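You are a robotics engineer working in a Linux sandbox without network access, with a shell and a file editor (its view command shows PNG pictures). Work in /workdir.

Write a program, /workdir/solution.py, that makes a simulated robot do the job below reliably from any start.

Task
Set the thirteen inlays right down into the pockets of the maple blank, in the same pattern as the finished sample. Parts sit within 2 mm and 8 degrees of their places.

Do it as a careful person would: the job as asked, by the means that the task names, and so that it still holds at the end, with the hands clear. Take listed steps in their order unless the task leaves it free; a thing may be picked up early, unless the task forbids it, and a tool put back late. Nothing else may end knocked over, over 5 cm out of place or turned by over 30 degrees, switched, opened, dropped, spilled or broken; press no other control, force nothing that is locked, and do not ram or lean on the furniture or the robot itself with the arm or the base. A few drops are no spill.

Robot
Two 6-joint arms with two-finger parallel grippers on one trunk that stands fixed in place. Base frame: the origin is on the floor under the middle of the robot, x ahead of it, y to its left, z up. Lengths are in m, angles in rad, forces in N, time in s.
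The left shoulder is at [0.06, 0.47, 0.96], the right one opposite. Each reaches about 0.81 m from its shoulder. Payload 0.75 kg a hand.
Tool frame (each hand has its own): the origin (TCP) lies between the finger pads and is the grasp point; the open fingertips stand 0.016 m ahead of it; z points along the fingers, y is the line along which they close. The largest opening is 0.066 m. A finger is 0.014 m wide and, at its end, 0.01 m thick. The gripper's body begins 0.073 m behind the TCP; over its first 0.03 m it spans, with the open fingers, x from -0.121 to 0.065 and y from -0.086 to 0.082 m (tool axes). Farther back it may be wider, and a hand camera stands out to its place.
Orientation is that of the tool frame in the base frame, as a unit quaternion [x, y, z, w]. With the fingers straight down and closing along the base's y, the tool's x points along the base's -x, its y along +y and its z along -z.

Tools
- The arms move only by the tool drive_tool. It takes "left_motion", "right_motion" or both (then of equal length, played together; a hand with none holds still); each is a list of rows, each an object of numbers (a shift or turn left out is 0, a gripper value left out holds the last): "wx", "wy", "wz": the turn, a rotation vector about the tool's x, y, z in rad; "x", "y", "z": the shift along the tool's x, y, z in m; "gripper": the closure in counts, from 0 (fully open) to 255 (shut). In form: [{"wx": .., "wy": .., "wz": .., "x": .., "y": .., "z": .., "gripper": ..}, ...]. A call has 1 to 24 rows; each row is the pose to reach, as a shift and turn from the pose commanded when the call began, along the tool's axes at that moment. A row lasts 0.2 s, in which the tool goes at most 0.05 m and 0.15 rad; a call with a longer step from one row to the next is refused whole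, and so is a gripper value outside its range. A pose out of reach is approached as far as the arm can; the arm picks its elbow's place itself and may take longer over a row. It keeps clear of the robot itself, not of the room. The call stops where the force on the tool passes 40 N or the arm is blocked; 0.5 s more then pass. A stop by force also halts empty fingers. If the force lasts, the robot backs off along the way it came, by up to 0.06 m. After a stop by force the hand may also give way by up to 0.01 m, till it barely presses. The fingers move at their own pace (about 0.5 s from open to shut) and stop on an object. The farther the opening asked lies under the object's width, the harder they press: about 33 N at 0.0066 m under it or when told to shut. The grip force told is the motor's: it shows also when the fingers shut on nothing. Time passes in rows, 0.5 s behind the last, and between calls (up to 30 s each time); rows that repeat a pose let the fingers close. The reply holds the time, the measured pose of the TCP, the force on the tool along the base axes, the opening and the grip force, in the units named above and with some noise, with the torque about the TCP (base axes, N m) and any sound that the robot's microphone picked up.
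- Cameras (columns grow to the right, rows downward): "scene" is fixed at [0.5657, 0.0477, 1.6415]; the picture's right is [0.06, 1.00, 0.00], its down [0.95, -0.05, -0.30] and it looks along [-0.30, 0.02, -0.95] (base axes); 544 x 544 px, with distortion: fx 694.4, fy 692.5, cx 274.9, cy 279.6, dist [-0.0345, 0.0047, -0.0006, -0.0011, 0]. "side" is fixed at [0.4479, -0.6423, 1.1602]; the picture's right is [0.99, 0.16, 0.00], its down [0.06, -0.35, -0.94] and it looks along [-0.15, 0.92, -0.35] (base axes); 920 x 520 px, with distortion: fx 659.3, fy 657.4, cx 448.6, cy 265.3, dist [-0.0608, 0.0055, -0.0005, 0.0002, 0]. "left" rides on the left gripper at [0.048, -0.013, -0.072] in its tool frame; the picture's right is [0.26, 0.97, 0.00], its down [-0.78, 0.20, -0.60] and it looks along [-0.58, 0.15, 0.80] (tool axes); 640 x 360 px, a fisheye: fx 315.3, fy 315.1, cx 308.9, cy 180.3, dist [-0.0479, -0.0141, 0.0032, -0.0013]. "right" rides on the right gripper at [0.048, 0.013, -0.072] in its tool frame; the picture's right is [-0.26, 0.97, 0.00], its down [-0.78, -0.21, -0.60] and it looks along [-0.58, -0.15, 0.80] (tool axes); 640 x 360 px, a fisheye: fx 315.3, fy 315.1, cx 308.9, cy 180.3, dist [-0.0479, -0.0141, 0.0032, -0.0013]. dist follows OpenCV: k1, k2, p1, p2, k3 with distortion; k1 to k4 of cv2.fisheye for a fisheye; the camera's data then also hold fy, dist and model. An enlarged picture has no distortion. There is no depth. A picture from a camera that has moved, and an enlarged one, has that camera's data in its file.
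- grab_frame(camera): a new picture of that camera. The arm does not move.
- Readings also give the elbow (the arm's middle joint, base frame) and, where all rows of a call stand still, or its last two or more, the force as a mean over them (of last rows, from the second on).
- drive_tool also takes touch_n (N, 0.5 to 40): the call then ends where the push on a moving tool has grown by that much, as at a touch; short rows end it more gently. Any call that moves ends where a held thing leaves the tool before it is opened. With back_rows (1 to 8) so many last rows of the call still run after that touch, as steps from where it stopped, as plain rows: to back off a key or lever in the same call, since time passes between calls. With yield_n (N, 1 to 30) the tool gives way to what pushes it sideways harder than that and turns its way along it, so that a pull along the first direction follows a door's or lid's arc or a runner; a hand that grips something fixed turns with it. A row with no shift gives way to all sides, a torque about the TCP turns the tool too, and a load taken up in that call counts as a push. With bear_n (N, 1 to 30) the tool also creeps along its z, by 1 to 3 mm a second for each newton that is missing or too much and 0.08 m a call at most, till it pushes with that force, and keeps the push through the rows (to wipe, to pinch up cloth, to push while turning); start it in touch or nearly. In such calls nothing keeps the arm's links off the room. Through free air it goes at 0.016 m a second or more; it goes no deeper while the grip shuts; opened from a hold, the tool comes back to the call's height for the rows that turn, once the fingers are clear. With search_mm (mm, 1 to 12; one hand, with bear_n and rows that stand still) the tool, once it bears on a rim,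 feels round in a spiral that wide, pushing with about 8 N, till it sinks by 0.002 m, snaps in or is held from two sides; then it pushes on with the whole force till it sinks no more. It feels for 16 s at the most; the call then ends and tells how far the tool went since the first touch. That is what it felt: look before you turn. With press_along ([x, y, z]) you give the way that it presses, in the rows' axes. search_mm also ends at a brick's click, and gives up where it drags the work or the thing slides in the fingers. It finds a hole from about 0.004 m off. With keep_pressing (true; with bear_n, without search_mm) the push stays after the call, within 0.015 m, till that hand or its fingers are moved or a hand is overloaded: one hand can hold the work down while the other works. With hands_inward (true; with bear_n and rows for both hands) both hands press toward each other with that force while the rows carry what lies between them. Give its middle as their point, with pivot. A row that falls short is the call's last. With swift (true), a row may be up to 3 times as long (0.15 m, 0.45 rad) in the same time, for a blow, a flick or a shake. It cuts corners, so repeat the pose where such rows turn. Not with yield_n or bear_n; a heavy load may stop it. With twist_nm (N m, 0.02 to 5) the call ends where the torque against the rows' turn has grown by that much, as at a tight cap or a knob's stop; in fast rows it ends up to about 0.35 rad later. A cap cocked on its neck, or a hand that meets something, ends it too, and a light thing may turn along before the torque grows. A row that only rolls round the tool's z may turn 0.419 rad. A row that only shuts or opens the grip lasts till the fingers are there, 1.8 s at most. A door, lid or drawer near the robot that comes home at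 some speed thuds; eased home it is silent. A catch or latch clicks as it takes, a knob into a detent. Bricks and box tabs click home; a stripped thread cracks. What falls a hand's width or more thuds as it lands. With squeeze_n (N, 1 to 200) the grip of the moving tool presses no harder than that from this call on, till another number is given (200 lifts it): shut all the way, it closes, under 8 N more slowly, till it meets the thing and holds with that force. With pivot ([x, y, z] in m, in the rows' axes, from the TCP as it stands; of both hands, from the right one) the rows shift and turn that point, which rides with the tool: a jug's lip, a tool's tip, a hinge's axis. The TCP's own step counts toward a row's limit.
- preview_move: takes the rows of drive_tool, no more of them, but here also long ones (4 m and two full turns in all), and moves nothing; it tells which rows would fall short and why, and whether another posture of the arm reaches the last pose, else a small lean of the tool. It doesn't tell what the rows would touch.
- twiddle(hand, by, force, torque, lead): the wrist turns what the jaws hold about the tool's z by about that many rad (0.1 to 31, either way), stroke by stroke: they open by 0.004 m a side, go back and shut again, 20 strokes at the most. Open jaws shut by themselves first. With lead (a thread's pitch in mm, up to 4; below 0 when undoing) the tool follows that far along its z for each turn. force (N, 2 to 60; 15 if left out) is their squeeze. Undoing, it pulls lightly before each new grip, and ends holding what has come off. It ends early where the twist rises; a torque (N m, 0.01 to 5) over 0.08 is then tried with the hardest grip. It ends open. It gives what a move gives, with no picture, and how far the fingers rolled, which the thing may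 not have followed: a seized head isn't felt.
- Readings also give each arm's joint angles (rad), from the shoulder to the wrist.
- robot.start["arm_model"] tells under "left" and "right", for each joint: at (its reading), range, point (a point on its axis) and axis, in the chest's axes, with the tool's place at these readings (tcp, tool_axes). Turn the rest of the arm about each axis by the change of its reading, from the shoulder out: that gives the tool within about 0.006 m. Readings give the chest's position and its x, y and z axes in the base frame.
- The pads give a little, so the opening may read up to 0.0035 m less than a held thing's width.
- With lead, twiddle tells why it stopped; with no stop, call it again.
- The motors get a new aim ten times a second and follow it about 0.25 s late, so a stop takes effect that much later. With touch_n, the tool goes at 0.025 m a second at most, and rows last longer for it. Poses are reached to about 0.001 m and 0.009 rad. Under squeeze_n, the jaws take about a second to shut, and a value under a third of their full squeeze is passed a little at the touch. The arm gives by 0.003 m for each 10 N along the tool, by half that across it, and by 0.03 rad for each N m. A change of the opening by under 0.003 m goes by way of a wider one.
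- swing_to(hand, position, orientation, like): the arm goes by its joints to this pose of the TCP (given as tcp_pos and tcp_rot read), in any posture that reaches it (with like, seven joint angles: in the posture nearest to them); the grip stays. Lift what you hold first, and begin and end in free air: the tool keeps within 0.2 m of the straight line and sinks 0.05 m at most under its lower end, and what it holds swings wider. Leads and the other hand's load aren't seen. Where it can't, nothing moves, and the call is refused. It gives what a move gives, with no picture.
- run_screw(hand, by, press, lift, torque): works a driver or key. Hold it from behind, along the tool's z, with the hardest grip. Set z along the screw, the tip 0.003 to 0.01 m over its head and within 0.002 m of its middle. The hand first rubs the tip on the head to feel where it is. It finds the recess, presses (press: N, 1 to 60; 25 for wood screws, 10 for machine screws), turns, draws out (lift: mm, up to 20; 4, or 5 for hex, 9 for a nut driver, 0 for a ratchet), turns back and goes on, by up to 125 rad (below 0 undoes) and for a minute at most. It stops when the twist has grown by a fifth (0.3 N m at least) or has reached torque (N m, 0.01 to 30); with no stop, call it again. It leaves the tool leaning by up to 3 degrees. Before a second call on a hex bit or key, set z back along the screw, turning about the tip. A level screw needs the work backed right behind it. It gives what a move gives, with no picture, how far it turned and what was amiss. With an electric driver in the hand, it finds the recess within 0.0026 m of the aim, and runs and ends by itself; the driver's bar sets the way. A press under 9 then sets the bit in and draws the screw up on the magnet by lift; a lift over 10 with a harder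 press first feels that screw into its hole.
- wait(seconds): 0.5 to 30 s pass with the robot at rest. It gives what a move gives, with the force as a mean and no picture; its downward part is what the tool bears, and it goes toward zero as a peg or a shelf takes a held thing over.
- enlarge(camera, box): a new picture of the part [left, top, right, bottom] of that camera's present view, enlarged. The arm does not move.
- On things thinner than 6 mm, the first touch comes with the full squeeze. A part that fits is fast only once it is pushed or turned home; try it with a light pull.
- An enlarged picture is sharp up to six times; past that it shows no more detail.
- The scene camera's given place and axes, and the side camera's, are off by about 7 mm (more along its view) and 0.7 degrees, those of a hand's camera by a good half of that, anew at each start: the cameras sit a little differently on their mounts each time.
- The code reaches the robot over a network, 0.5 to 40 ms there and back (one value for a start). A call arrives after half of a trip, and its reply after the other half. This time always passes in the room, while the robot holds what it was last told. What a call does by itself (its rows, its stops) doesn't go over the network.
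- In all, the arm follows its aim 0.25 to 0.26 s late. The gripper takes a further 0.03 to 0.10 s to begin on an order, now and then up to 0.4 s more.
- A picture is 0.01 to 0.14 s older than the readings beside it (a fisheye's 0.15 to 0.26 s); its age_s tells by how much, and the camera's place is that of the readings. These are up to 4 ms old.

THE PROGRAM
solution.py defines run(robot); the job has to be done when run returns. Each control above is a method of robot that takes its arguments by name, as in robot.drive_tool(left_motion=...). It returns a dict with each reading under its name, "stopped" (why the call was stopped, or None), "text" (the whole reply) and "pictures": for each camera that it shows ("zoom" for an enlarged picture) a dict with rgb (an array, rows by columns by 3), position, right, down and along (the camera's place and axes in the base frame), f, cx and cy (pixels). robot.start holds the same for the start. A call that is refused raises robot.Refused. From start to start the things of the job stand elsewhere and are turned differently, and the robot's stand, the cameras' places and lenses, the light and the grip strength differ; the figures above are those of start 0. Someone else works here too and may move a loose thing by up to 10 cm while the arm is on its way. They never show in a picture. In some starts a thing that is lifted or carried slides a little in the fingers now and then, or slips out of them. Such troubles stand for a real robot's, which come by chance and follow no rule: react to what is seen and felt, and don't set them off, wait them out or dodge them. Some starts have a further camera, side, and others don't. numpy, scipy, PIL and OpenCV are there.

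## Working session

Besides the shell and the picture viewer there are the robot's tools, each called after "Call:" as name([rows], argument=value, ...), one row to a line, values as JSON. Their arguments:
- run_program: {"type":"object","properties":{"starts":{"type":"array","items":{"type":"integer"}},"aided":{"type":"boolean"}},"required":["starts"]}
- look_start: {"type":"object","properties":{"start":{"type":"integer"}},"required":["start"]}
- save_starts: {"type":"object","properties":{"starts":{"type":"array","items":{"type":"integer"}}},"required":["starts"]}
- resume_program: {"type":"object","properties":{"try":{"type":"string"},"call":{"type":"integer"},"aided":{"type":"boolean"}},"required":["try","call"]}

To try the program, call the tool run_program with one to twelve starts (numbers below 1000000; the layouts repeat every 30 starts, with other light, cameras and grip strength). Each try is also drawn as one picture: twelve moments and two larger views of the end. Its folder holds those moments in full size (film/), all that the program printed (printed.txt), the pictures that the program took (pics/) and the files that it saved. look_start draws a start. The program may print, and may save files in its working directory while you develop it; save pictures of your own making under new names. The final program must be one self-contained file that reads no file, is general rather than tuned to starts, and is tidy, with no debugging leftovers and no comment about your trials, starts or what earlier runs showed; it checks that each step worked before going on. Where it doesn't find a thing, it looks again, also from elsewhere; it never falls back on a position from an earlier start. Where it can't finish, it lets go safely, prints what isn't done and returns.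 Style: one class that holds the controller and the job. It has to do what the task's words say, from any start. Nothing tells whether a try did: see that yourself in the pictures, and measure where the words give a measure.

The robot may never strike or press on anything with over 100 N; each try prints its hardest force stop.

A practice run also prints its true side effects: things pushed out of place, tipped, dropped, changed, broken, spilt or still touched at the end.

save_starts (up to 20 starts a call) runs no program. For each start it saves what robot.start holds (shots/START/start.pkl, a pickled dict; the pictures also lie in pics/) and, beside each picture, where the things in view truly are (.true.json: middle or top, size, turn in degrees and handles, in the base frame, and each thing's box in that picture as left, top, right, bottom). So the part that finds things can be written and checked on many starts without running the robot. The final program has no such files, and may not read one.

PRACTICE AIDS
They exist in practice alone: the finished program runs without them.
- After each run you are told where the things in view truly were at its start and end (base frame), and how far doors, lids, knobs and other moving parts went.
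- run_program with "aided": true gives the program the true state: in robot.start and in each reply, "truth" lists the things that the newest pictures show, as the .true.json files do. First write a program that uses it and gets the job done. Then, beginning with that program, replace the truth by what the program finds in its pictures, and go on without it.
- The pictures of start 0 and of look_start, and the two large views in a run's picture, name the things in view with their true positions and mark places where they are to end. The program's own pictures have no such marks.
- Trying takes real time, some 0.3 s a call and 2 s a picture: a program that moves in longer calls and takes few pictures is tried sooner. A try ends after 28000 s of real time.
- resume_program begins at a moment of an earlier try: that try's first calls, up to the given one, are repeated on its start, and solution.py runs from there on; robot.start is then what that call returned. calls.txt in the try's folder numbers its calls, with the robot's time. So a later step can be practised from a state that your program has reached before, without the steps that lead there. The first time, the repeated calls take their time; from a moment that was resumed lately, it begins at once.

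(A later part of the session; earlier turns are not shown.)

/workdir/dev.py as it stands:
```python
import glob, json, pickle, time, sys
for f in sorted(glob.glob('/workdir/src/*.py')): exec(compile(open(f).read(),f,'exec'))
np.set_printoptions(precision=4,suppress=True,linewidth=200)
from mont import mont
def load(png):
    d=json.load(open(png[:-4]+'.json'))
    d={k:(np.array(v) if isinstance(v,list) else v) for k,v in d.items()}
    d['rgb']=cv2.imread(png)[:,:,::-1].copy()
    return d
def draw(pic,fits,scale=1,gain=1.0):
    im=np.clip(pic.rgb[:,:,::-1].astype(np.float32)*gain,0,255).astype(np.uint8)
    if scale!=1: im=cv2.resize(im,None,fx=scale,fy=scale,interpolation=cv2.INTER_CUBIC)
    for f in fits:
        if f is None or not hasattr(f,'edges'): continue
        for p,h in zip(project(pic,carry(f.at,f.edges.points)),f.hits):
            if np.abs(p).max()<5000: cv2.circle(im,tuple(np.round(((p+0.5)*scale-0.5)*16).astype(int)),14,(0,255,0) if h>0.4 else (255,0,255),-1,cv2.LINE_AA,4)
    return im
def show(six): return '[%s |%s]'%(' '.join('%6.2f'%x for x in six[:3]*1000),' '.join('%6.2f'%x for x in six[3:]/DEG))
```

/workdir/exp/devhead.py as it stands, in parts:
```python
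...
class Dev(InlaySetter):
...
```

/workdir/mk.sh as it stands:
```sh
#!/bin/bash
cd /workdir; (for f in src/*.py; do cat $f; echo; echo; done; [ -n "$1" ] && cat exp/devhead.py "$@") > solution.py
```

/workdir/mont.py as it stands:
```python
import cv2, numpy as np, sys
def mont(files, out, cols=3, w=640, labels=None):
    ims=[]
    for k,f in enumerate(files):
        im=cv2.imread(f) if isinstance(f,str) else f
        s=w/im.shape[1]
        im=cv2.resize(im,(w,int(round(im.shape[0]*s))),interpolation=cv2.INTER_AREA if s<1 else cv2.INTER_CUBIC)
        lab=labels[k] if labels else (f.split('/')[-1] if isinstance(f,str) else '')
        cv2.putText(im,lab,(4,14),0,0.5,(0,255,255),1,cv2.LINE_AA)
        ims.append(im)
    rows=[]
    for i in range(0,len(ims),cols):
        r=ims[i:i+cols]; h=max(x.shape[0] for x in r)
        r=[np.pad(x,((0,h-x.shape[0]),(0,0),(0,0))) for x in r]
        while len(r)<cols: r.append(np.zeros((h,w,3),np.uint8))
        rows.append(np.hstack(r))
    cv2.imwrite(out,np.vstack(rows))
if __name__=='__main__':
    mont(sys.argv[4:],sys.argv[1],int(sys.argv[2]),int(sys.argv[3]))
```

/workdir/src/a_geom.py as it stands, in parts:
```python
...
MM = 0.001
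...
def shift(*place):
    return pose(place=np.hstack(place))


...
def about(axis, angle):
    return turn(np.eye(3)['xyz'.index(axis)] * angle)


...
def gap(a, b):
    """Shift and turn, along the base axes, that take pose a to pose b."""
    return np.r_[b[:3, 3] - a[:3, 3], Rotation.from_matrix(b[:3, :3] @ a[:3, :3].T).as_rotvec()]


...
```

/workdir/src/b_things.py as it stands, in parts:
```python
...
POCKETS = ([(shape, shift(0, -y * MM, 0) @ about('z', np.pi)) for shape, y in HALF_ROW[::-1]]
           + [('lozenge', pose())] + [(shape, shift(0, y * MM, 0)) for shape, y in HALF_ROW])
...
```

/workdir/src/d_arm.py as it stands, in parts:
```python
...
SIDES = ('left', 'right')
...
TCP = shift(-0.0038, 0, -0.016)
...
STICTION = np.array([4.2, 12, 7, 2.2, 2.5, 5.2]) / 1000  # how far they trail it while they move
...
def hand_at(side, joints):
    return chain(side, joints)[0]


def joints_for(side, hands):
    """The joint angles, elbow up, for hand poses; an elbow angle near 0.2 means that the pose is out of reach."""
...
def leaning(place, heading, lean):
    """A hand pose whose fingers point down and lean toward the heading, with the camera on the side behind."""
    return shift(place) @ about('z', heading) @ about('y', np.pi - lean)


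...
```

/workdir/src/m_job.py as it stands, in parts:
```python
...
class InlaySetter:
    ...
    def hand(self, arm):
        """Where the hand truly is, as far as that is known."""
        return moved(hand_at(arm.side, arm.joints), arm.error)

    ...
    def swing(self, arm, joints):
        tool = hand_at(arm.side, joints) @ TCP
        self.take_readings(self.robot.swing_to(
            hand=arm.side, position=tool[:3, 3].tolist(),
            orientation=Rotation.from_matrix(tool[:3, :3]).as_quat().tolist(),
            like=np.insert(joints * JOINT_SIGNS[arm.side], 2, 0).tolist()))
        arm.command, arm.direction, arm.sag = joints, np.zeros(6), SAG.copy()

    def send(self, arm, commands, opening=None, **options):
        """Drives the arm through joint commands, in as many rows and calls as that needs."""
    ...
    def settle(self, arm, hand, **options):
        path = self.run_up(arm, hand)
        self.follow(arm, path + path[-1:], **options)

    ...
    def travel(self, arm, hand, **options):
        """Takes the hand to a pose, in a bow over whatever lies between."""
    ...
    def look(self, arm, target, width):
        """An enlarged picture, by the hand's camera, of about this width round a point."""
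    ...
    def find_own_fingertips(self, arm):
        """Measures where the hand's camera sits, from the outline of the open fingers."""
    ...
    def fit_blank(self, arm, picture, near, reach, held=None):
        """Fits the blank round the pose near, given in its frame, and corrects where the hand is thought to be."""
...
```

View /workdir/pics/a.png

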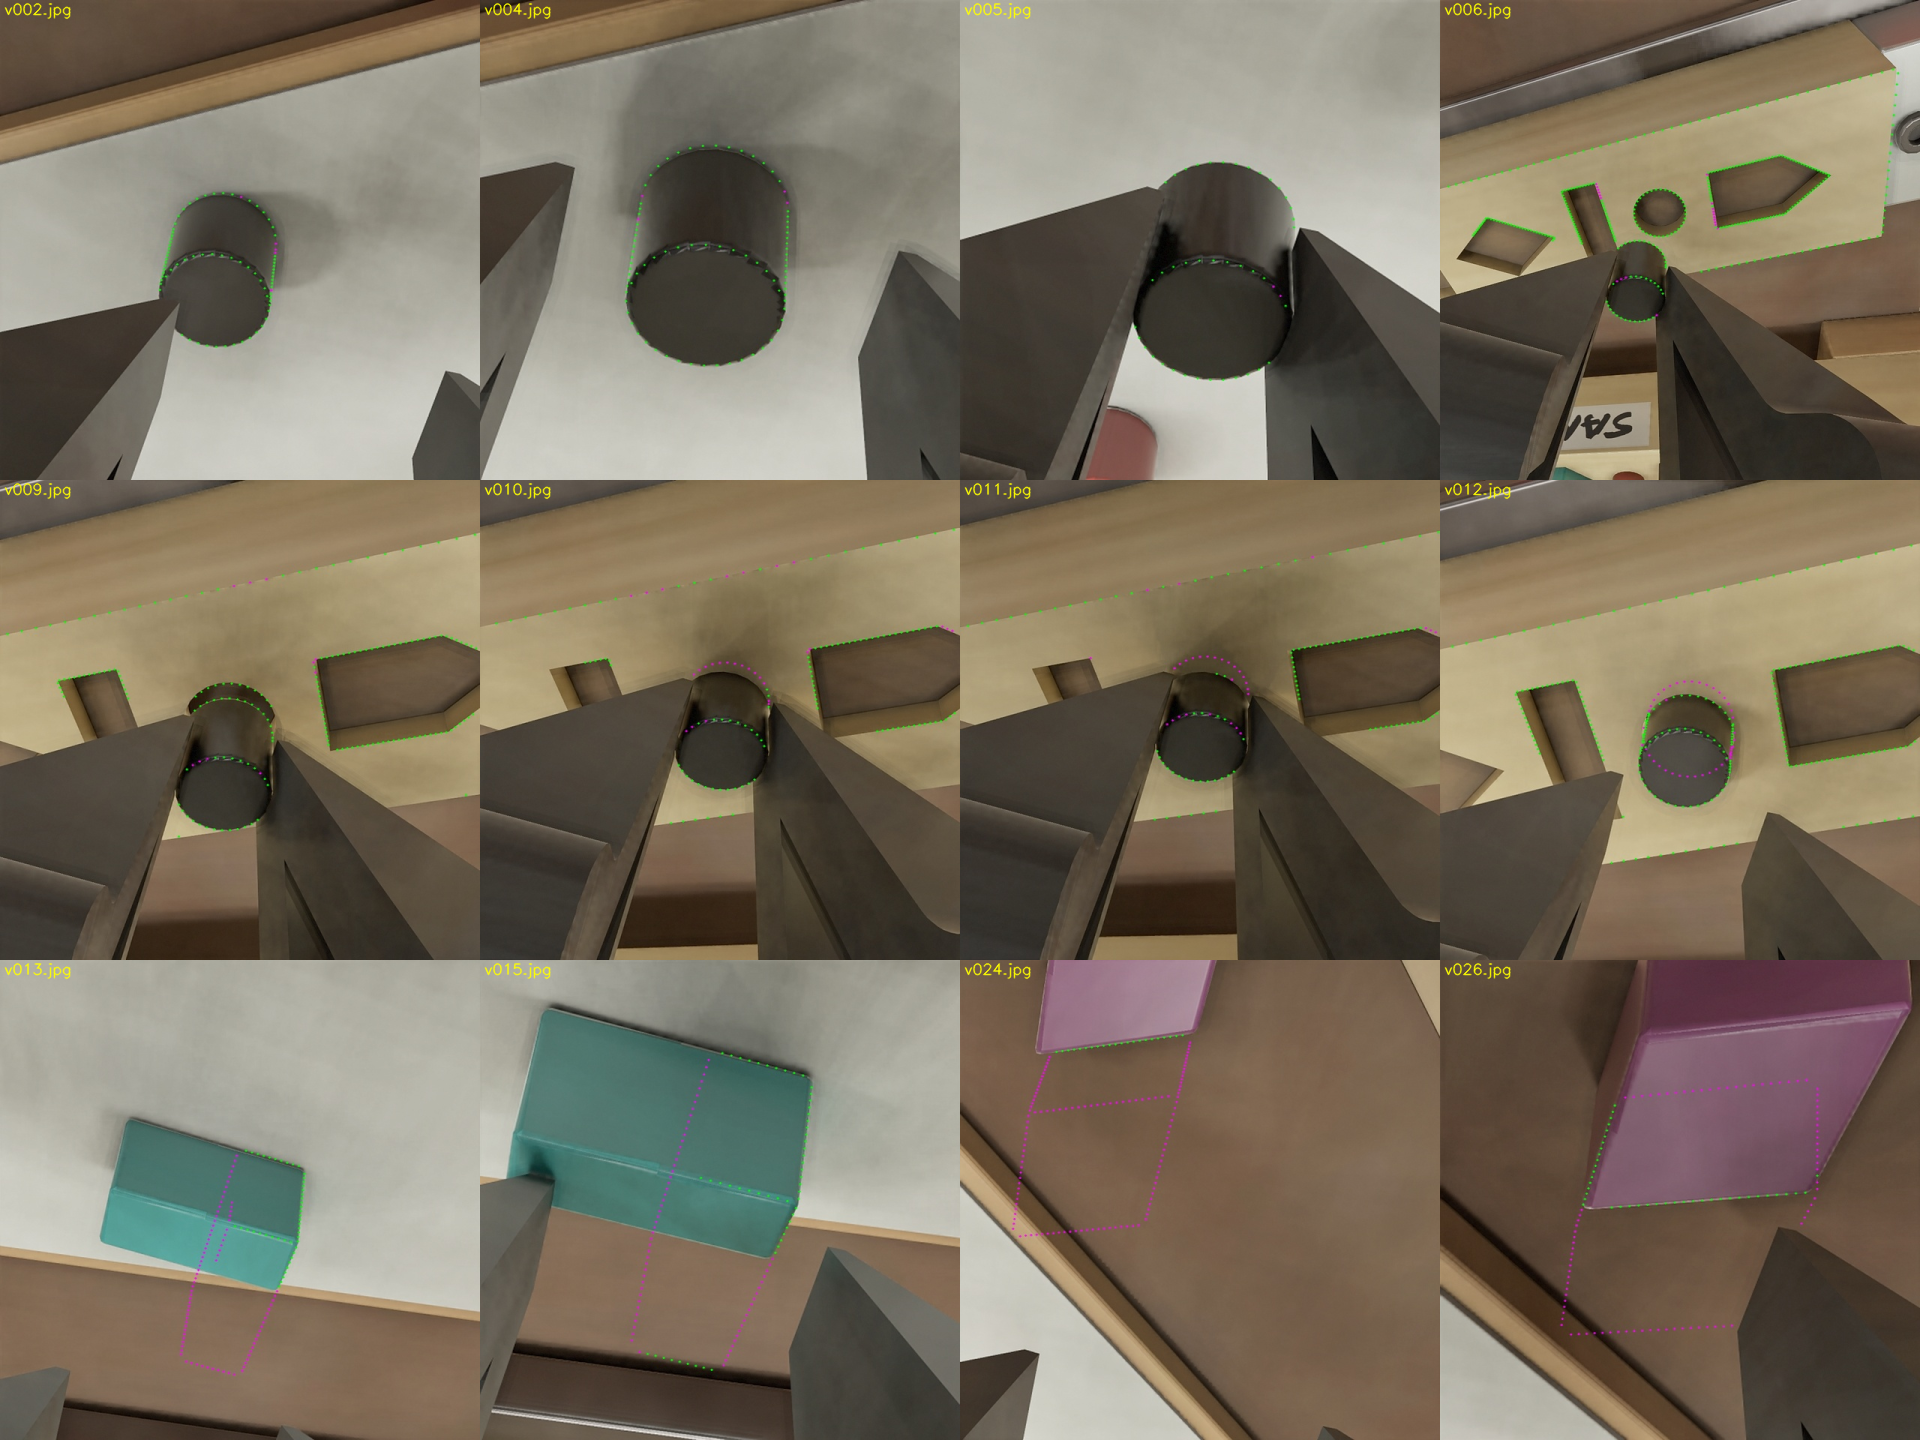

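```bash
cd /workdir && cat > t6.py <<'EOF'
from dev import *
np.set_printoptions(precision=0)
for n in list(range(1,10))+list(range(13,21))+list(range(24,32)):
    a=pickle.load(open(f'runs/009_start0/k{n:03d}.pkl','rb'))['arm']
    print(n,'q',a['joints']*1e3,'q-cmd',(a['joints']-a['command'])*1e3,a['direction'],'sag',a['sag']*1e3)
EOF
python3 t6.py; sed -n 1,24p runs/009_start0/calls.txt | cut -c1-150
```

```text
1 q [-789.  454. 1457.  236. 1045. -881.] q-cmd [-3. 11. -2. -9.  8.  9.] [0. 0. 0. 0. 0. 0.] sag [ 0. 22. -8.  0. 15.  0.]
2 q [-819.  696. 1440.   84.  834. -372.] q-cmd [ 6. 13. -1. -5. 17. 15.] [ 1.  1.  1.  1. -1. -1.] sag [10. 25.  6. -3. 14.  9.]
3 q [-834.  726. 1395.   73.  831. -374.] q-cmd [  3.  11. -20.  -8.  30.  19.] [ 1.  1.  1.  1. -1. -1.] sag [  7.  23. -13.  -6.  27.  14.]
4 q [-833.  747. 1436.   93.  764. -396.] q-cmd [  2.   6. -11.  -0.  14.  11.] [ 1.  1.  1.  1. -1. -1.] sag [ 6. 18. -4.  2. 12.  5.]
5 q [-833.  696. 1424.   80.  841. -391.] q-cmd [ 2. 36. -4. -3. 20. -1.] [ 1. -1. -1. -1.  1.  1.] sag [  6.  24. -11.  -5.  23.   4.]
6 q [-592.  860.  998.   17. 1089.  -94.] q-cmd [ -9.  21. -47.  -1.  42.  -7.] [ 1.  1.  1.  1. -1.  1.] sag [ -4.  33. -40.   1.  40.  -2.]
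7 q [-581.  841. 1100.    2.  977.  -99.] q-cmd [ -9.  20. -36.  -0.  33.  -5.] [ 1.  1.  1.  1. -1.  1.] sag [ -5.  32. -29.   2.  30.   0.]
8 q [-564.  859. 1052.  -17. 1035.  -77.] q-cmd [  1.  17. -28.  -1.  26.   4.] [ 1.  1.  1.  1. -1.  1.] sag [  5.  29. -21.   1.  23.   9.]
9 q [-579.  878. 1011.   -2. 1073. -103.] q-cmd [ -1.  17. -31.  -1.  28.   3.] [ 1.  1.  1.  1. -1.  1.] sag [  3.  29. -24.   2.  25.   9.]
13 q [-935.  902. 1061.  370.  860. -976.] q-cmd [  4.  17. -19. -18.   9.  27.] [ 1.  1.  1.  1. -1. -1.] sag [  8.  29. -12. -15.   7.  22.]
14 q [ -937.   916.  1080.   414.   845. -1021.] q-cmd [  1.   4.  -5. -13.  11.  20.] [ 1.  1.  1.  1. -1. -1.] sag [  5.  16.   2. -11.   8.  15.]
15 q [ -935.   944.  1079.   429.   794. -1021.] q-cmd [ -1.   0.  -9. -10.   9.  18.] [ 1.  1.  1.  1. -1. -1.] sag [ 3. 12. -2. -8.  7. 13.]
16 q [-930.  915. 1070.  401.  864. -976.] q-cmd [  1.  42.  -2. -10.  19.  20.] [ 1. -1. -1. -1.  1.  1.] sag [  5.  30.  -9. -12.  21.  25.]
17 q [-674.  778. 1182.  291.  850. -857.] q-cmd [  6.   9. -19. -19.  22.  30.] [ 1.  1.  1.  1. -1. -1.] sag [ 10.  21. -12. -17.  20.  25.]
18 q [-684.  805. 1204.  319.  808. -881.] q-cmd [ 10.  10. -19. -22.  18.  40.] [ 1.  1.  1.  1. -1. -1.] sag [ 14.  22. -12. -20.  16.  34.]
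19 q [-693.  815. 1187.  326.  838. -901.] q-cmd [  6.  14. -22. -19.  28.  31.] [ 1.  1.  1.  1. -1. -1.] sag [ 10.  26. -15. -16.  25.  26.]
20 q [-696.  806. 1189.  339.  826. -915.] q-cmd [  2.   9. -25. -15.  27.  24.] [ 1.  1.  1.  1. -1. -1.] sag [  6.  21. -18. -12.  24.  19.]
24 q [ -965.   670.  1511.   419.  1007. -1909.] q-cmd [ 1.  2. -4. -5.  2. 13.] [ 1.  1.  1.  1. -1. -1.] sag [ 6. 14.  3. -3. -0.  8.]
25 q [ -970.   785.  1388.   398.  1066. -1888.] q-cmd [ 1.  8. -6. -8. 18. 18.] [ 1.  1.  1.  1. -1. -1.] sag [ 5. 20.  1. -6. 15. 13.]
26 q [ -990.   801.  1393.   443.  1014. -1929.] q-cmd [-1.  5. -7. -7. 16. 19.] [ 1.  1. -1.  1. -1. -1.] sag [  4.  17. -14.  -5.  13.  14.]
27 q [ -983.   759.  1386.   422.  1075. -1894.] q-cmd [  2.  39. -11.  -8.  19.  14.] [ 1. -1. -1. -1.  1.  1.] sag [  7.  27. -18. -10.  22.  20.]
28 q [-606.  808. 1108. -166.  883.  476.] q-cmd [  2.  17. -36.   5.  34.  -3.] [ 1.  1.  1. -1. -1.  1.] sag [  6.  29. -29.   2.  32.   2.]
29 q [-606.  827. 1134. -175.  838.  503.] q-cmd [ -2.  18. -34.   5.  26.   1.] [ 1.  1.  1. -1. -1.  1.] sag [  2.  30. -27.   3.  23.   6.]
30 q [-606.  829. 1138. -176.  841.  490.] q-cmd [ -5.  21. -32.   6.  30. -14.] [ 1.  1.  1. -1. -1.  1.] sag [ -0.  33. -25.   4.  27.  -9.]
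31 q [-607.  824. 1147. -157.  833.  496.] q-cmd [ -3.  18. -22.   9.  27.  -6.] [ 1.  1.  1. -1. -1.  1.] sag [  1.  30. -15.   7.  24.  -1.]
1 1.9 s swing_to
2 3.3 s swing_to
3 3.3 s enlarge
4 8.6 s drive_tool
5 8.7 s enlarge
6 10.8 s drive_tool
7 10.8 s enlarge
8 13.7 s drive_tool
9 13.7 s enlarge
10 15.9 s drive_tool
11 17.2 s drive_tool
12 17.2 s enlarge
13 20.7 s drive_tool
14 20.7 s enlarge
15 22.6 s drive_tool
16 22.6 s enlarge
17 25.1 s drive_tool
18 25.2 s enlarge
19 27.7 s drive_tool
20 27.7 s enlarge
21 29.5 s drive_tool
22 29.5 s enlarge
23 31.0 s drive_tool
24 31.1 s enlarge
```

```bash
cd /workdir && cat > t4.py <<'EOF'
from dev import *
np.set_printoptions(precision=1,linewidth=250)
for st in (0,7,14):
    L=pickle.load(open(f'runs/008_start{st}/log.pkl','rb'))
    for s in SIDES:
        m=1 if s=='left' else -1
        for tag in (1,-1):
            R=[l[2][s] for l in L if l[0]==tag]
            print(st,s[0],tag,' '.join('%3.0f'%((r[1]-r[0])[0]*1e3*m) for r in R),'| Ft %.1f +- %.1f'%(lambda a:(np.mean(a),np.std(a)))([m*np.dot(r[3][:2],[-np.sin(r[0][0]),np.cos(r[0][0])]) for r in R]))
L=pickle.load(open(f'runs/008_start0/log.pkl','rb'))
print(np.array([l[2]['left'][0] for l in L if l[0]==1]).T[[0,3,4,5]])
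for s in SIDES:
    R=[l[2][s] for l in L if l[0]=='rep']; E=np.array([gap(hand_at(s,r[0])@TCP,hand_at(s,r[1])@TCP) for r in R])*1e3; print(E.mean(0),E.std(0)); print(' '.join('%3.0f'%((r[1]-r[0])[0]*1e3) for r in R))
    for tag in (1,-1):
        R=[l[2][s] for l in L if l[0]==tag]; E=np.array([gap(hand_at(s,r[0])@TCP,hand_at(s,r[1])@TCP) for r in R])*1e3; print(tag,E.mean(0),E.std(0))
EOF
python3 t4.py
```

```text
0 l 1  -3  -7  -3  -6  -8  -1   5  -2  -1 -10  -8 -11 -17 -15 -13 -10 -14  -9  -9  -8 -10 -12 | Ft -0.1 +- 0.5
0 l -1   3  -2  -0   3   1   9  12   5   8   1   1  -2   1  -2  -0  -0  -6   5   1  -0  -5   0 | Ft 0.3 +- 0.6
0 r 1  -0   2  -2   1  -1   9  13   7   4  -4  -1  -4  -4  -2   3  -2  -4  -1  -4  -5  -5  -1 | Ft 0.2 +- 0.6
0 r -1  -7  -9  -7 -11  -9  -3   5  -2   1 -15 -13 -11 -18 -11  -7 -12 -16  -8 -13 -10 -15 -10 | Ft -0.4 +- 0.5
7 l 1  -2  -5  -7  -4  -4  -1   1  -4  -1 -11 -10  -7 -13  -8 -11  -7 -11  -8  -8  -7  -6  -7 | Ft -0.0 +- 0.4
7 l -1   3  -0   2   3   1   7  10  10   6  -1  -1  -2  -3  -2   5  -0  -4  -1  -1  -1   1  -3 | Ft 0.2 +- 0.6
7 r 1   3   2  -0   3   1  11  10   7   8  -1   1  -2  -4  -4  -0  -0  -0   1   1  -0  -1   0 | Ft 0.2 +- 0.5
7 r -1  -2  -9  -8  -9  -9   0   3  -4  -1 -10  -6  -7 -10  -9  -9  -7  -9  -6  -8  -5  -8  -7 | Ft -0.2 +- 0.4
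14 l 1  -2  -3  -3  -6  -6  -1   3  -2   1  -6  -1  -6  -6  -1  -4  -3  -7  -8  -9  -5  -6  -5 | Ft -0.0 +- 0.7
14 l -1  -0   4   4   1   3   4   8   5   6   3  -1   1   3   1   3   2  -0   1  -1  -1  -1  -3 | Ft 0.4 +- 0.5
14 r 1   3  -0  -0   1   3   9  10   8   8  -3   1  -4  -6   3  -2   2  -2   3  -1  -1   1  -1 | Ft 0.2 +- 0.5
14 r -1  -3  -7  -8  -7  -9   0   1  -7   1 -15 -10  -7 -13 -11 -14  -9 -14 -11 -13 -12 -12 -10 | Ft -0.2 +- 0.5
[[-0.4 -0.6 -0.6 -0.8 -0.6 -0.2 -0.6 -0.2 -0.6 -0.6 -0.5 -0.4 -0.5 -0.7 -0.9 -0.5 -0.5 -0.5 -0.5 -0.5 -0.7 -0.3]
 [-0.   0.3  0.   0.4 -0.1 -0.7  0.5 -0.7  0.5  0.   0.1 -0.  -0.5  0.1  1.1  0.4 -0.2  0.2 -0.2  0.4  0.4 -0.2]
 [ 1.3  1.1  1.4  1.6  1.7  0.8  1.2  1.1  0.9  0.9  1.3  1.6  0.6  1.1  0.7  1.6  1.   1.1  1.3  1.   1.2  1.8]
 [-1.7 -1.4  0.  -2.2 -0.4  1.3 -1.7  1.9 -1.1 -0.1 -0.8 -0.3  1.  -1.1 -1.7 -1.8  1.1 -1.   1.5 -0.8 -1.6 -0.5]]
[-3.7 -3.5 -5.3  8.9 26.5  0.1] [1.3 1.2 1.3 2.8 3.3 1.9]
-14  -8  -7  -7  -7 -12  -8  -7  -8  -7  -8  -7  -7  -5  -7  -7  -3  -7 -10  -8 -10  -8 -10 -10 -10  -3  -5  -7  -8  -7
1 [-5.5 -1.5 -5.2 11.5 26.2 -0.3] [1.3 1.7 2.7 3.5 3.3 2.6]
-1 [  0.6   0.8 -12.2  18.9  27.7  -1.9] [1.1 1.8 4.8 3.9 7.  1.9]
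[ -3.2  -0.1  -5.4 -11.9  25.5   2.4] [1.  1.  1.1 1.9 3.1 1.6]
  5   5   3   1   1   1   3   1   5   1   7   3   3  -0   7  -0   7   3   1   3   3   3   3   3  -0   3   3  -0   5   1
1 [ -3.6  -2.5  -5.3 -17.   23.9   2.2] [1.5 1.6 1.9 3.9 3.9 2.3]
-1 [ -2.1   4.2 -11.5 -13.4  29.2  -0.9] [1.8 2.1 4.5 3.3 5.6 1.8]
```

```bash
cd /workdir && cat > exp/e6.py <<'EOF'
def run(robot):
    j=Dev(robot); arm=j.arms['left']; j.blank=shift(0.553,0.035,0.788); out=[]
    j.swing(j.arms['right'],joints_for('right',leaning([0.25,-0.40,1.0],0,0)))
    j.swing(arm,joints_for('left',leaning([0.5,0.14,0.9],-.3,0.3)))
    j.find_own_fingertips(arm)
    P=j.blank@POCKETS[10][1]; H=leaning(P[:3,3]+[0,0,.025],-.3,.3)
    j.travel(arm,H); j.settle(arm,H)
    def obs(tag):
        p=j.look(arm,P[:3,3],0.1); j.fit_blank(arm,p,POCKETS[10][1],5*MM)
        out.append((tag,arm.command.copy(),arm.joints.copy(),j.hand(arm),j.reply['left_ft_force'],j.reply['left_ft_torque'],j.reply['left_tcp_pos'],j.reply['clock']))
    obs('first')
    c=arm.command.copy(); d=arm.direction.copy(); back=c-d*(2*STICTION+0.004)
    for i in range(12): j.send(arm,[back]*3+[c]*2); obs('A')
    for i in range(10): j.send(arm,[c]); obs('B')
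    for i in range(12): j.send(arm,[back]*2); j.send(arm,[c]*2); obs('D')
    for i in range(16): j.send(arm,[c+np.array([0.001*(i+1),0,0,0,0,0])]*2); obs('C')
    mid=c-d*STICTION
    for i in range(12): j.send(arm,[mid+d*STICTION*a*s for a in np.linspace(2.2,0.6,6) for s in (1,1,-1,-1)][:-1]+[mid]); obs('E')
    for i in range(12): j.send(arm,[back]*3+list(np.linspace(back,c,9)[1:])+[c]*6); obs('F')
    pickle.dump(out,open('log.pkl','wb'))
EOF
./mk.sh exp/e6.py; python3 dry.py
```

```text
186.40000000000006
```

Call:
run_program(starts=[0])

```text
start 0: the program ran to its end; ended at 214 s after 178 calls; force stops 0; side effects: none; picture: runs/010_start0/film.png
truly, at the start (base frame, m): red arrow inlay middle [0.491, 0.116, 0.753], turned -89.0 degrees; black dot inlay middle [0.428, 0.087, 0.753], turned 86.0 degrees; teal bar inlay middle [0.497, -0.043, 0.752], turned 112.0 degrees; purple diamond inlay middle [0.428, -0.069, 0.753], turned 100.0 degrees; black bar inlay middle [0.373, 0.195, 0.746], turned 6.0 degrees; red dot inlay middle [0.473, 0.061, 0.753], turned 91.0 degrees; teal lozenge inlay middle [0.366, 0.012, 0.746], turned -81.0 degrees; red dot inlay middle [0.473, -0.095, 0.753], turned 82.0 degrees; black bar inlay middle [0.379, -0.107, 0.746], turned 77.0 degrees; purple diamond inlay middle [0.391, 0.119, 0.746], turned -174.0 degrees; teal bar inlay middle [0.473, 0.009, 0.753], turned -10.0 degrees; black dot inlay middle [0.415, -0.027, 0.753], turned 159.0 degrees; red arrow inlay middle [0.505, 0.219, 0.747], turned 112.0 degrees; green cue tip middle [0.412, 0.319, 0.761], turned -90.0 degrees; white ferrule middle [0.46, 0.319, 0.759], turned -90.0 degrees; felt-topped inlay board middle [0.451, 0.035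, 0.743], turned -90.0 degrees
truly, at the end (base frame, m): red arrow inlay middle [0.491, 0.116, 0.753], turned -89.0 degrees; black dot inlay middle [0.428, 0.087, 0.753], turned 86.0 degrees; teal bar inlay middle [0.497, -0.043, 0.752], turned 112.0 degrees; purple diamond inlay middle [0.428, -0.069, 0.753], turned 100.0 degrees; black bar inlay middle [0.373, 0.195, 0.746], turned 6.0 degrees; red dot inlay middle [0.473, 0.061, 0.753], turned 91.0 degrees; teal lozenge inlay middle [0.366, 0.012, 0.746], turned -81.0 degrees; red dot inlay middle [0.473, -0.095, 0.753], turned 82.0 degrees; black bar inlay middle [0.379, -0.107, 0.746], turned 77.0 degrees; purple diamond inlay middle [0.391, 0.119, 0.746], turned -174.0 degrees; teal bar inlay middle [0.473, 0.009, 0.753], turned -10.0 degrees; black dot inlay middle [0.415, -0.027, 0.753], turned 159.0 degrees; red arrow inlay middle [0.505, 0.219, 0.747], turned 112.0 degrees; pocketed maple blank middle [0.553, 0.035, 0.764], turned -90.0 degrees; finished inlay sample middle [0.65, 0.083, 0.774], turned -96.0 degrees; felt-topped inlay board middle [0.451, 0.035, 0.743], turned -90.0 degrees
```

```bash
cd /workdir && cat > t4.py <<'EOF'
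from dev import *
np.set_printoptions(precision=1,linewidth=250)
L=pickle.load(open(sorted(glob.glob('runs/*/log.pkl'))[-1],'rb')); H0=L[1][3]; q0=L[1][2]
Rr=about('z',-q0[0])[:3,:3]
for tag in sorted(set(l[0] for l in L)-{'first'}):
    R=[l for l in L if l[0]==tag]
    V=np.array([gap(H0,l[3]) for l in R]).reshape(-1,2,3)@Rr.T*1e3; K=np.array([gap(hand_at('left',q0),hand_at('left',l[2])) for l in R]).reshape(-1,2,3)@Rr.T*1e3
    print(tag,'vision sd',V.std(0).ravel(),'vision-fk sd',(V-K).std(0).ravel(),'q sd',np.std([l[2] for l in R],0)*1e3)
    for i,n in enumerate('rtz'): print('   ',n,' '.join('%5.1f'%v for v in V[:,0,i]))
EOF
python3 t4.py
```

```text
A vision sd [0.7 1.  1.  1.7 2.6 2.2] vision-fk sd [0.2 0.5 0.4 1.  1.3 1.7] q sd [2.1 2.1 4.4 1.8 4.4 2.9]
    r   0.0   0.7  -0.3   1.3   1.5   0.7  -0.2  -0.1   0.1  -0.4   1.5   0.3
    t   0.0  -0.2   0.4   0.7  -1.6   2.7   1.0   0.6   0.7   0.2   0.5  -0.1
    z   0.0   0.1  -0.5   2.4   2.0   2.1  -0.1   0.2   2.3   1.6   1.5   1.3
B vision sd [0.2 0.2 0.4 0.3 0.9 0.6] vision-fk sd [0.3 0.3 0.3 0.3 0.9 0.8] q sd [0.8 0.6 0.9 0.  0.5 0. ]
    r   0.0  -0.0  -0.1  -0.2  -0.3  -0.3  -0.4  -0.4  -0.5  -0.5
    t   0.3   0.3   0.5   0.5   0.6   0.7   0.8   0.9   0.9   1.0
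    z   1.0   0.8   0.7   0.5   0.4   0.2   0.1  -0.0  -0.2  -0.3
C vision sd [0.3 3.  1.  2.7 1.9 4.2] vision-fk sd [0.3 0.4 0.5 0.3 1.3 0.8] q sd [4.6 2.4 1.6 3.1 1.6 1.6]
    r  -1.0  -1.2  -1.2  -1.3  -1.5  -1.4  -2.0  -2.0  -1.9  -1.8  -1.8  -1.8  -1.3  -1.4  -1.3  -1.7
    t   3.2   4.1   4.2   5.2   5.3   5.4   6.1   8.4   9.7   9.8   9.9  10.0  10.1  11.5  12.1  12.3
    z   7.1   6.4   6.3   6.1   5.1   5.0   4.3   4.2   4.4   4.4   4.3   4.2   4.2   4.1   3.9   3.3
D vision sd [2.1 1.5 4.3 2.3 5.9 3.4] vision-fk sd [0.3 0.3 0.4 1.5 1.6 1.5] q sd [ 2.9  6.  12.3  2.4  9.   5.3]
    r   1.5  -2.6  -2.8  -0.3   2.0   3.3   3.1   0.0   0.9  -0.5  -3.4  -0.3
    t   1.5   1.0   4.3   4.7   4.1   3.0   1.9   0.3   0.6   1.0   1.2   2.3
    z   1.9  -4.6   3.0   5.2  10.7  10.6   9.8   6.0   9.0   6.3   3.9   9.4
E vision sd [1.6 1.2 3.1 1.8 6.4 2.7] vision-fk sd [0.5 0.4 0.5 0.8 2.4 1. ] q sd [1.7 4.6 6.2 2.1 4.6 3. ]
    r  -0.1   0.2  -1.0  -0.3  -0.4   3.2   1.2   1.4   4.1   2.8   2.3   2.2
    t   3.1   4.8   2.4   2.5   2.7   4.8   3.7   2.6   3.3   1.7   5.6   2.0
    z   3.4   3.2   1.9   5.9   1.5  11.2   7.9   9.8   6.9   8.3   9.4   7.8
F vision sd [0.7 0.7 1.6 1.2 5.1 1.9] vision-fk sd [0.2 0.3 0.3 0.6 0.9 0.6] q sd [1.3 3.9 3.7 1.8 5.6 2.7]
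    r   2.0  -0.1   0.9   0.8   0.9   1.9   1.6   1.6   2.5   0.2   0.9   2.1
    t   3.5   4.6   3.5   3.5   3.7   2.8   3.3   1.8   3.7   3.7   4.1   2.6
    z   8.0   4.5   4.4   5.5   8.0   5.2   7.6   6.5   7.6   4.1   3.1   4.6
```

```bash
cd /workdir && cat > exp/e6.py <<'EOF'
def run(robot):
    j=Dev(robot); arm=j.arms['left']; out=[]
    j.swing(j.arms['right'],joints_for('right',leaning([0.25,-0.40,1.0],0,0)))
    c=joints_for('left',leaning([0.5,0.14,0.86],-.3,0.3)); H=hand_at('left',c)
    d=np.array([1,1,1,1,-1,1]); back=c-d*(2*STICTION+0.006)
    def obs(tag): out.append((tag,arm.command.copy(),arm.joints.copy(),j.reply['left_ft_force'],j.reply['left_ft_torque'],j.reply['clock'],j.reply['text']))
    def A(tag): j.send(arm,[back]*3+[c]*2); obs(tag)
    far=joints_for('left',shift(-.05,.05,.08)@H); near=joints_for('left',shift(0,0,.002)@H)
    def series(tag,f,n=14):
        j.swing(arm,far); j.swing(arm,c)
        for i in range(n): f(); obs(tag+'-direct'); A(tag)
    series('jump',lambda:(j.send(arm,[back]*2),j.send(arm,[c]*2)))
    series('ramp',lambda:(j.send(arm,list(np.linspace(c,back,7)[1:])+[back]),j.send(arm,list(np.linspace(back,c,7)[1:])+[c])))
    series('far',lambda:(j.send(arm,[far]*2),j.send(arm,[c]*2)))
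    series('near',lambda:(j.send(arm,[near]*2),j.send(arm,[c]*2)))
    series('none',lambda:None)
    series('swing',lambda:(j.swing(arm,far),j.swing(arm,c)),10)
    pickle.dump(out,open('log.pkl','wb'))
EOF
./mk.sh exp/e6.py; python3 dry.py
```

```text
260.0000000000005
```

Call:
run_program(starts=[0])

```text
start 0: the program ran to its end; ended at 337 s after 225 calls; force stops 0; side effects: none; picture: runs/011_start0/film.png
truly, at the start (base frame, m): red arrow inlay middle [0.491, 0.116, 0.753], turned -89.0 degrees; black dot inlay middle [0.428, 0.087, 0.753], turned 86.0 degrees; teal bar inlay middle [0.497, -0.043, 0.752], turned 112.0 degrees; purple diamond inlay middle [0.428, -0.069, 0.753], turned 100.0 degrees; black bar inlay middle [0.373, 0.195, 0.746], turned 6.0 degrees; red dot inlay middle [0.473, 0.061, 0.753], turned 91.0 degrees; teal lozenge inlay middle [0.366, 0.012, 0.746], turned -81.0 degrees; red dot inlay middle [0.473, -0.095, 0.753], turned 82.0 degrees; black bar inlay middle [0.379, -0.107, 0.746], turned 77.0 degrees; purple diamond inlay middle [0.391, 0.119, 0.746], turned -174.0 degrees; teal bar inlay middle [0.473, 0.009, 0.753], turned -10.0 degrees; black dot inlay middle [0.415, -0.027, 0.753], turned 159.0 degrees; red arrow inlay middle [0.505, 0.219, 0.747], turned 112.0 degrees; green cue tip middle [0.412, 0.319, 0.761], turned -90.0 degrees; white ferrule middle [0.46, 0.319, 0.759], turned -90.0 degrees; felt-topped inlay board middle [0.451, 0.035, 0.743], turned -90.0 degrees
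truly, at the end (base frame, m): red arrow inlay middle [0.491, 0.116, 0.753], turned -89.0 degrees; black dot inlay middle [0.428, 0.087, 0.753], turned 86.0 degrees; teal bar inlay middle [0.497, -0.043, 0.752], turned 112.0 degrees; purple diamond inlay middle [0.428, -0.069, 0.753], turned 100.0 degrees; black bar inlay middle [0.373, 0.195, 0.746], turned 6.0 degrees; red dot inlay middle [0.473, 0.061, 0.753], turned 91.0 degrees; teal lozenge inlay middle [0.366, 0.012, 0.746], turned -81.0 degrees; red dot inlay middle [0.473, -0.095, 0.753], turned 82.0 degrees; black bar inlay middle [0.379, -0.107, 0.746], turned 77.0 degrees; purple diamond inlay middle [0.391, 0.119, 0.746], turned -174.0 degrees; teal bar inlay middle [0.473, 0.009, 0.753], turned -10.0 degrees; black dot inlay middle [0.415, -0.027, 0.753], turned 159.0 degrees; red arrow inlay middle [0.505, 0.219, 0.747], turned 112.0 degrees; pocketed maple blank middle [0.553, 0.035, 0.764], turned -90.0 degrees; felt-topped inlay board middle [0.451, 0.035, 0.743], turned -90.0 degrees; finished inlay sample middle [0.65, 0.083, 0.774], turned -96.0 degrees
```

```bash
cd /workdir && cat > t4.py <<'EOF'
from dev import *
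np.set_printoptions(precision=1,linewidth=250)
L=pickle.load(open(sorted(glob.glob('runs/*/log.pkl'))[-1],'rb')); q0=L[1][1]
Rr=about('z',-q0[0])[:3,:3]
for tag in dict.fromkeys(l[0] for l in L):
    if tag.endswith('direct') and tag[0] not in 'j': continue
    R=[l for l in L if l[0]==tag]
    V=(np.array([gap(hand_at('left',q0),hand_at('left',l[2])) for l in R]).reshape(-1,2,3)@Rr.T*1e3).reshape(-1,6)
    print(tag,'sd',V.std(0),'step sd',np.diff(V,axis=0).std(0),'F',np.mean([l[3] for l in R],0))
    for i,n in ((0,'r'),(1,'t'),(2,'z'),(4,'p')): print('   ',n,' '.join('%5.1f'%v for v in V[:,i]))
print(L[0][-1])
EOF
python3 t4.py
```

```text
jump-direct sd [1.2 1.  2.  1.8 3.2 1.8] step sd [1.9 1.1 1.9 2.4 5.5 2.9] F [-0.1  0.1  0.9]
    r  -2.1   1.0   0.0   0.3  -0.2   0.6  -0.7   3.1   0.0  -0.4  -0.5   1.5   1.6  -0.5
    t  -1.7   1.1   0.6   0.0  -0.2   0.8   0.9   1.2   1.6  -0.4  -0.2  -0.7  -0.9  -1.5
    z  -4.8  -2.5  -2.5  -0.7   1.4  -0.5  -0.9  -0.4  -3.9  -0.2   1.6   0.9   0.6   2.1
    p  21.2  15.3  17.7  16.9  15.2  13.5  19.6  11.9  20.9  10.3  14.1  13.2  19.1  15.1
jump sd [1.5 0.8 1.6 1.6 4.5 1.5] step sd [2.3 1.1 2.3 2.6 7.5 1.8] F [-0.2 -0.2  0.8]
    r  -1.9   2.1   0.1   1.5  -1.4  -0.1   2.9   1.5   1.2   1.0  -2.0   2.0   1.3   0.0
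    t   0.7   0.6  -0.5  -0.8   0.6  -0.8  -0.3  -1.0   0.7  -0.5   0.8   0.3  -0.7  -2.2
    z  -2.9  -0.6  -2.5   1.2  -2.8  -0.5   1.5  -1.3  -0.3   1.4  -0.9   1.5   1.1   1.2
    p  23.7  13.9  17.3   9.5  19.7  14.5  13.6  18.4  18.6   9.3  23.6  12.4  13.6  10.9
ramp sd [1.3 1.  1.8 2.2 4.9 2.7] step sd [2.  1.5 2.4 3.1 6.9 3.6] F [-0.  -0.6  1. ]
    r  -2.5   1.1   0.9   1.9  -2.4   0.3  -1.9  -0.2   0.8  -0.8  -0.1  -0.3   1.0   0.3
    t  -1.3   0.9   0.8   0.3   0.1   0.4   1.1  -0.9  -0.0  -1.2   0.9   0.3  -2.7  -0.3
    z  -2.9  -1.0  -0.7   0.8  -6.2  -2.3  -1.8  -1.8  -1.2  -0.9  -2.3  -1.6   0.6   1.3
    p  13.8  14.7  11.7   9.9  29.2  16.9  15.0  12.8  11.0  14.3  19.4  17.0  11.3   9.5
far sd [1.9 1.2 1.3 2.3 4.  3.3] step sd [2.7 1.7 1.5 2.9 5.9 4.9] F [-0.3 -0.   0.6]
    r   2.2   1.2  -2.0   2.2   0.3   2.8   4.6  -0.1  -1.2   0.0  -0.5  -2.4   1.7  -0.2
    t  -1.1  -0.7   0.2  -2.8   0.9   0.1   1.0  -0.8  -2.4  -0.4  -0.9  -1.6  -2.7  -1.6
    z  -2.5  -2.9  -4.3  -0.3  -1.2  -0.2   0.5  -1.6   0.3  -0.6  -1.2  -1.7  -1.4  -2.0
    p  14.2  21.2  21.5  17.4  18.6  14.4  13.6  13.0  19.2  10.5   8.8  20.7  11.3  15.5
near sd [1.1 1.8 1.7 1.7 3.5 2.2] step sd [1.4 2.8 2.6 2.3 5.2 3.3] F [ 0.  -0.3  0.9]
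    r   1.2  -1.1  -1.3  -1.2  -1.7  -0.7  -1.2  -0.3   1.9  -0.7  -0.6   0.6   1.2  -0.6
    t  -0.5   0.1   1.1   0.8  -0.4   4.4  -3.5  -1.3  -2.2  -2.0  -0.7  -2.1  -1.3  -1.3
    z  -1.5  -4.0  -3.0  -1.2  -1.8  -0.2  -3.5   0.3  -0.4  -4.0  -2.0   0.0   0.6  -4.3
    p  12.9  16.0  16.0  18.7  20.2  11.7  17.4  17.2  12.7  24.7  17.2  14.7  13.1  11.6
none sd [1.4 1.7 1.  1.4 3.9 2.3] step sd [1.2 2.2 1.6 2.1 5.9 3.3] F [ 0.2 -0.2  0.8]
    r  -0.7  -1.0  -0.8  -1.5   1.2  -0.1   2.1   0.8   2.1   2.4   2.2   2.0   2.2   2.2
    t  -0.0  -0.2  -1.6   0.6  -2.1   0.4  -2.6  -1.4   2.4   1.2   3.2   0.7  -0.7  -2.0
    z   0.3  -0.9  -1.0  -2.0   1.2  -2.8  -1.6  -0.8  -0.5   0.0  -0.8  -1.3  -0.5  -0.2
    p  11.0  11.0   9.3  18.5  10.9  20.9  15.1  20.1  13.4  21.3  17.6  13.0  13.4  16.8
swing sd [1.4 1.4 1.7 2.2 3.7 2.5] step sd [1.7 1.1 3.  3.2 6.2 3.8] F [ 0.2 -0.3  0.9]
    r   2.0   1.2  -1.7  -0.9  -1.7  -0.9  -1.0  -0.6   2.2  -0.8
    t  -2.7  -0.1   1.2   1.1   1.1   0.6  -0.5  -0.6  -1.8  -2.0
    z   0.3  -1.2  -1.5  -0.5  -5.4  -0.3  -1.3  -3.4   0.4  -2.4
    p   9.7  10.7  14.5  14.9  16.2  13.0  11.2  22.1   8.9  14.3
clock: 7.2
left_tcp_pos: [0.497, 0.14, 0.8727]
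left_tcp_rot: [0.148, 0.979, -0.02, 0.138]
left_ft_force: [-1.1, 0.0, 1.5]
left_ft_torque: [0.02, 0.04, 0.03]
left_opening: 0.0659
left_gripper_force: 0.0
left_joint angles: [0.686, 0.593, 0.0, 1.358, -0.133, 0.937, 0.45]
left_elbow: [0.2287, 0.3351, 1.1761]
right_tcp_pos: [0.2535, -0.3982, 1.0136]
right_tcp_rot: [-0.002, 1.0, -0.002, -0.008]
right_ft_force: [1.8, 1.4, 1.0]
right_ft_torque: [-0.02, 0.06, -0.03]
right_opening: 0.0661
right_gripper_force: 0.0
right_joint angles: [0.347, -0.49, 0.0, 2.196, 0.003, 1.452, 0.344]
right_elbow: [-0.024, -0.498, 1.2513]
left joints allow a turn about the tool's z of: [3.491, -2.618]
chest position: [-0.0008, -0.0005, 0.9594]
chest axes: [[1.0, 0.0, 0.0], [0.0, 1.0, 0.0], [0.0, 0.0, 1.0]]
```

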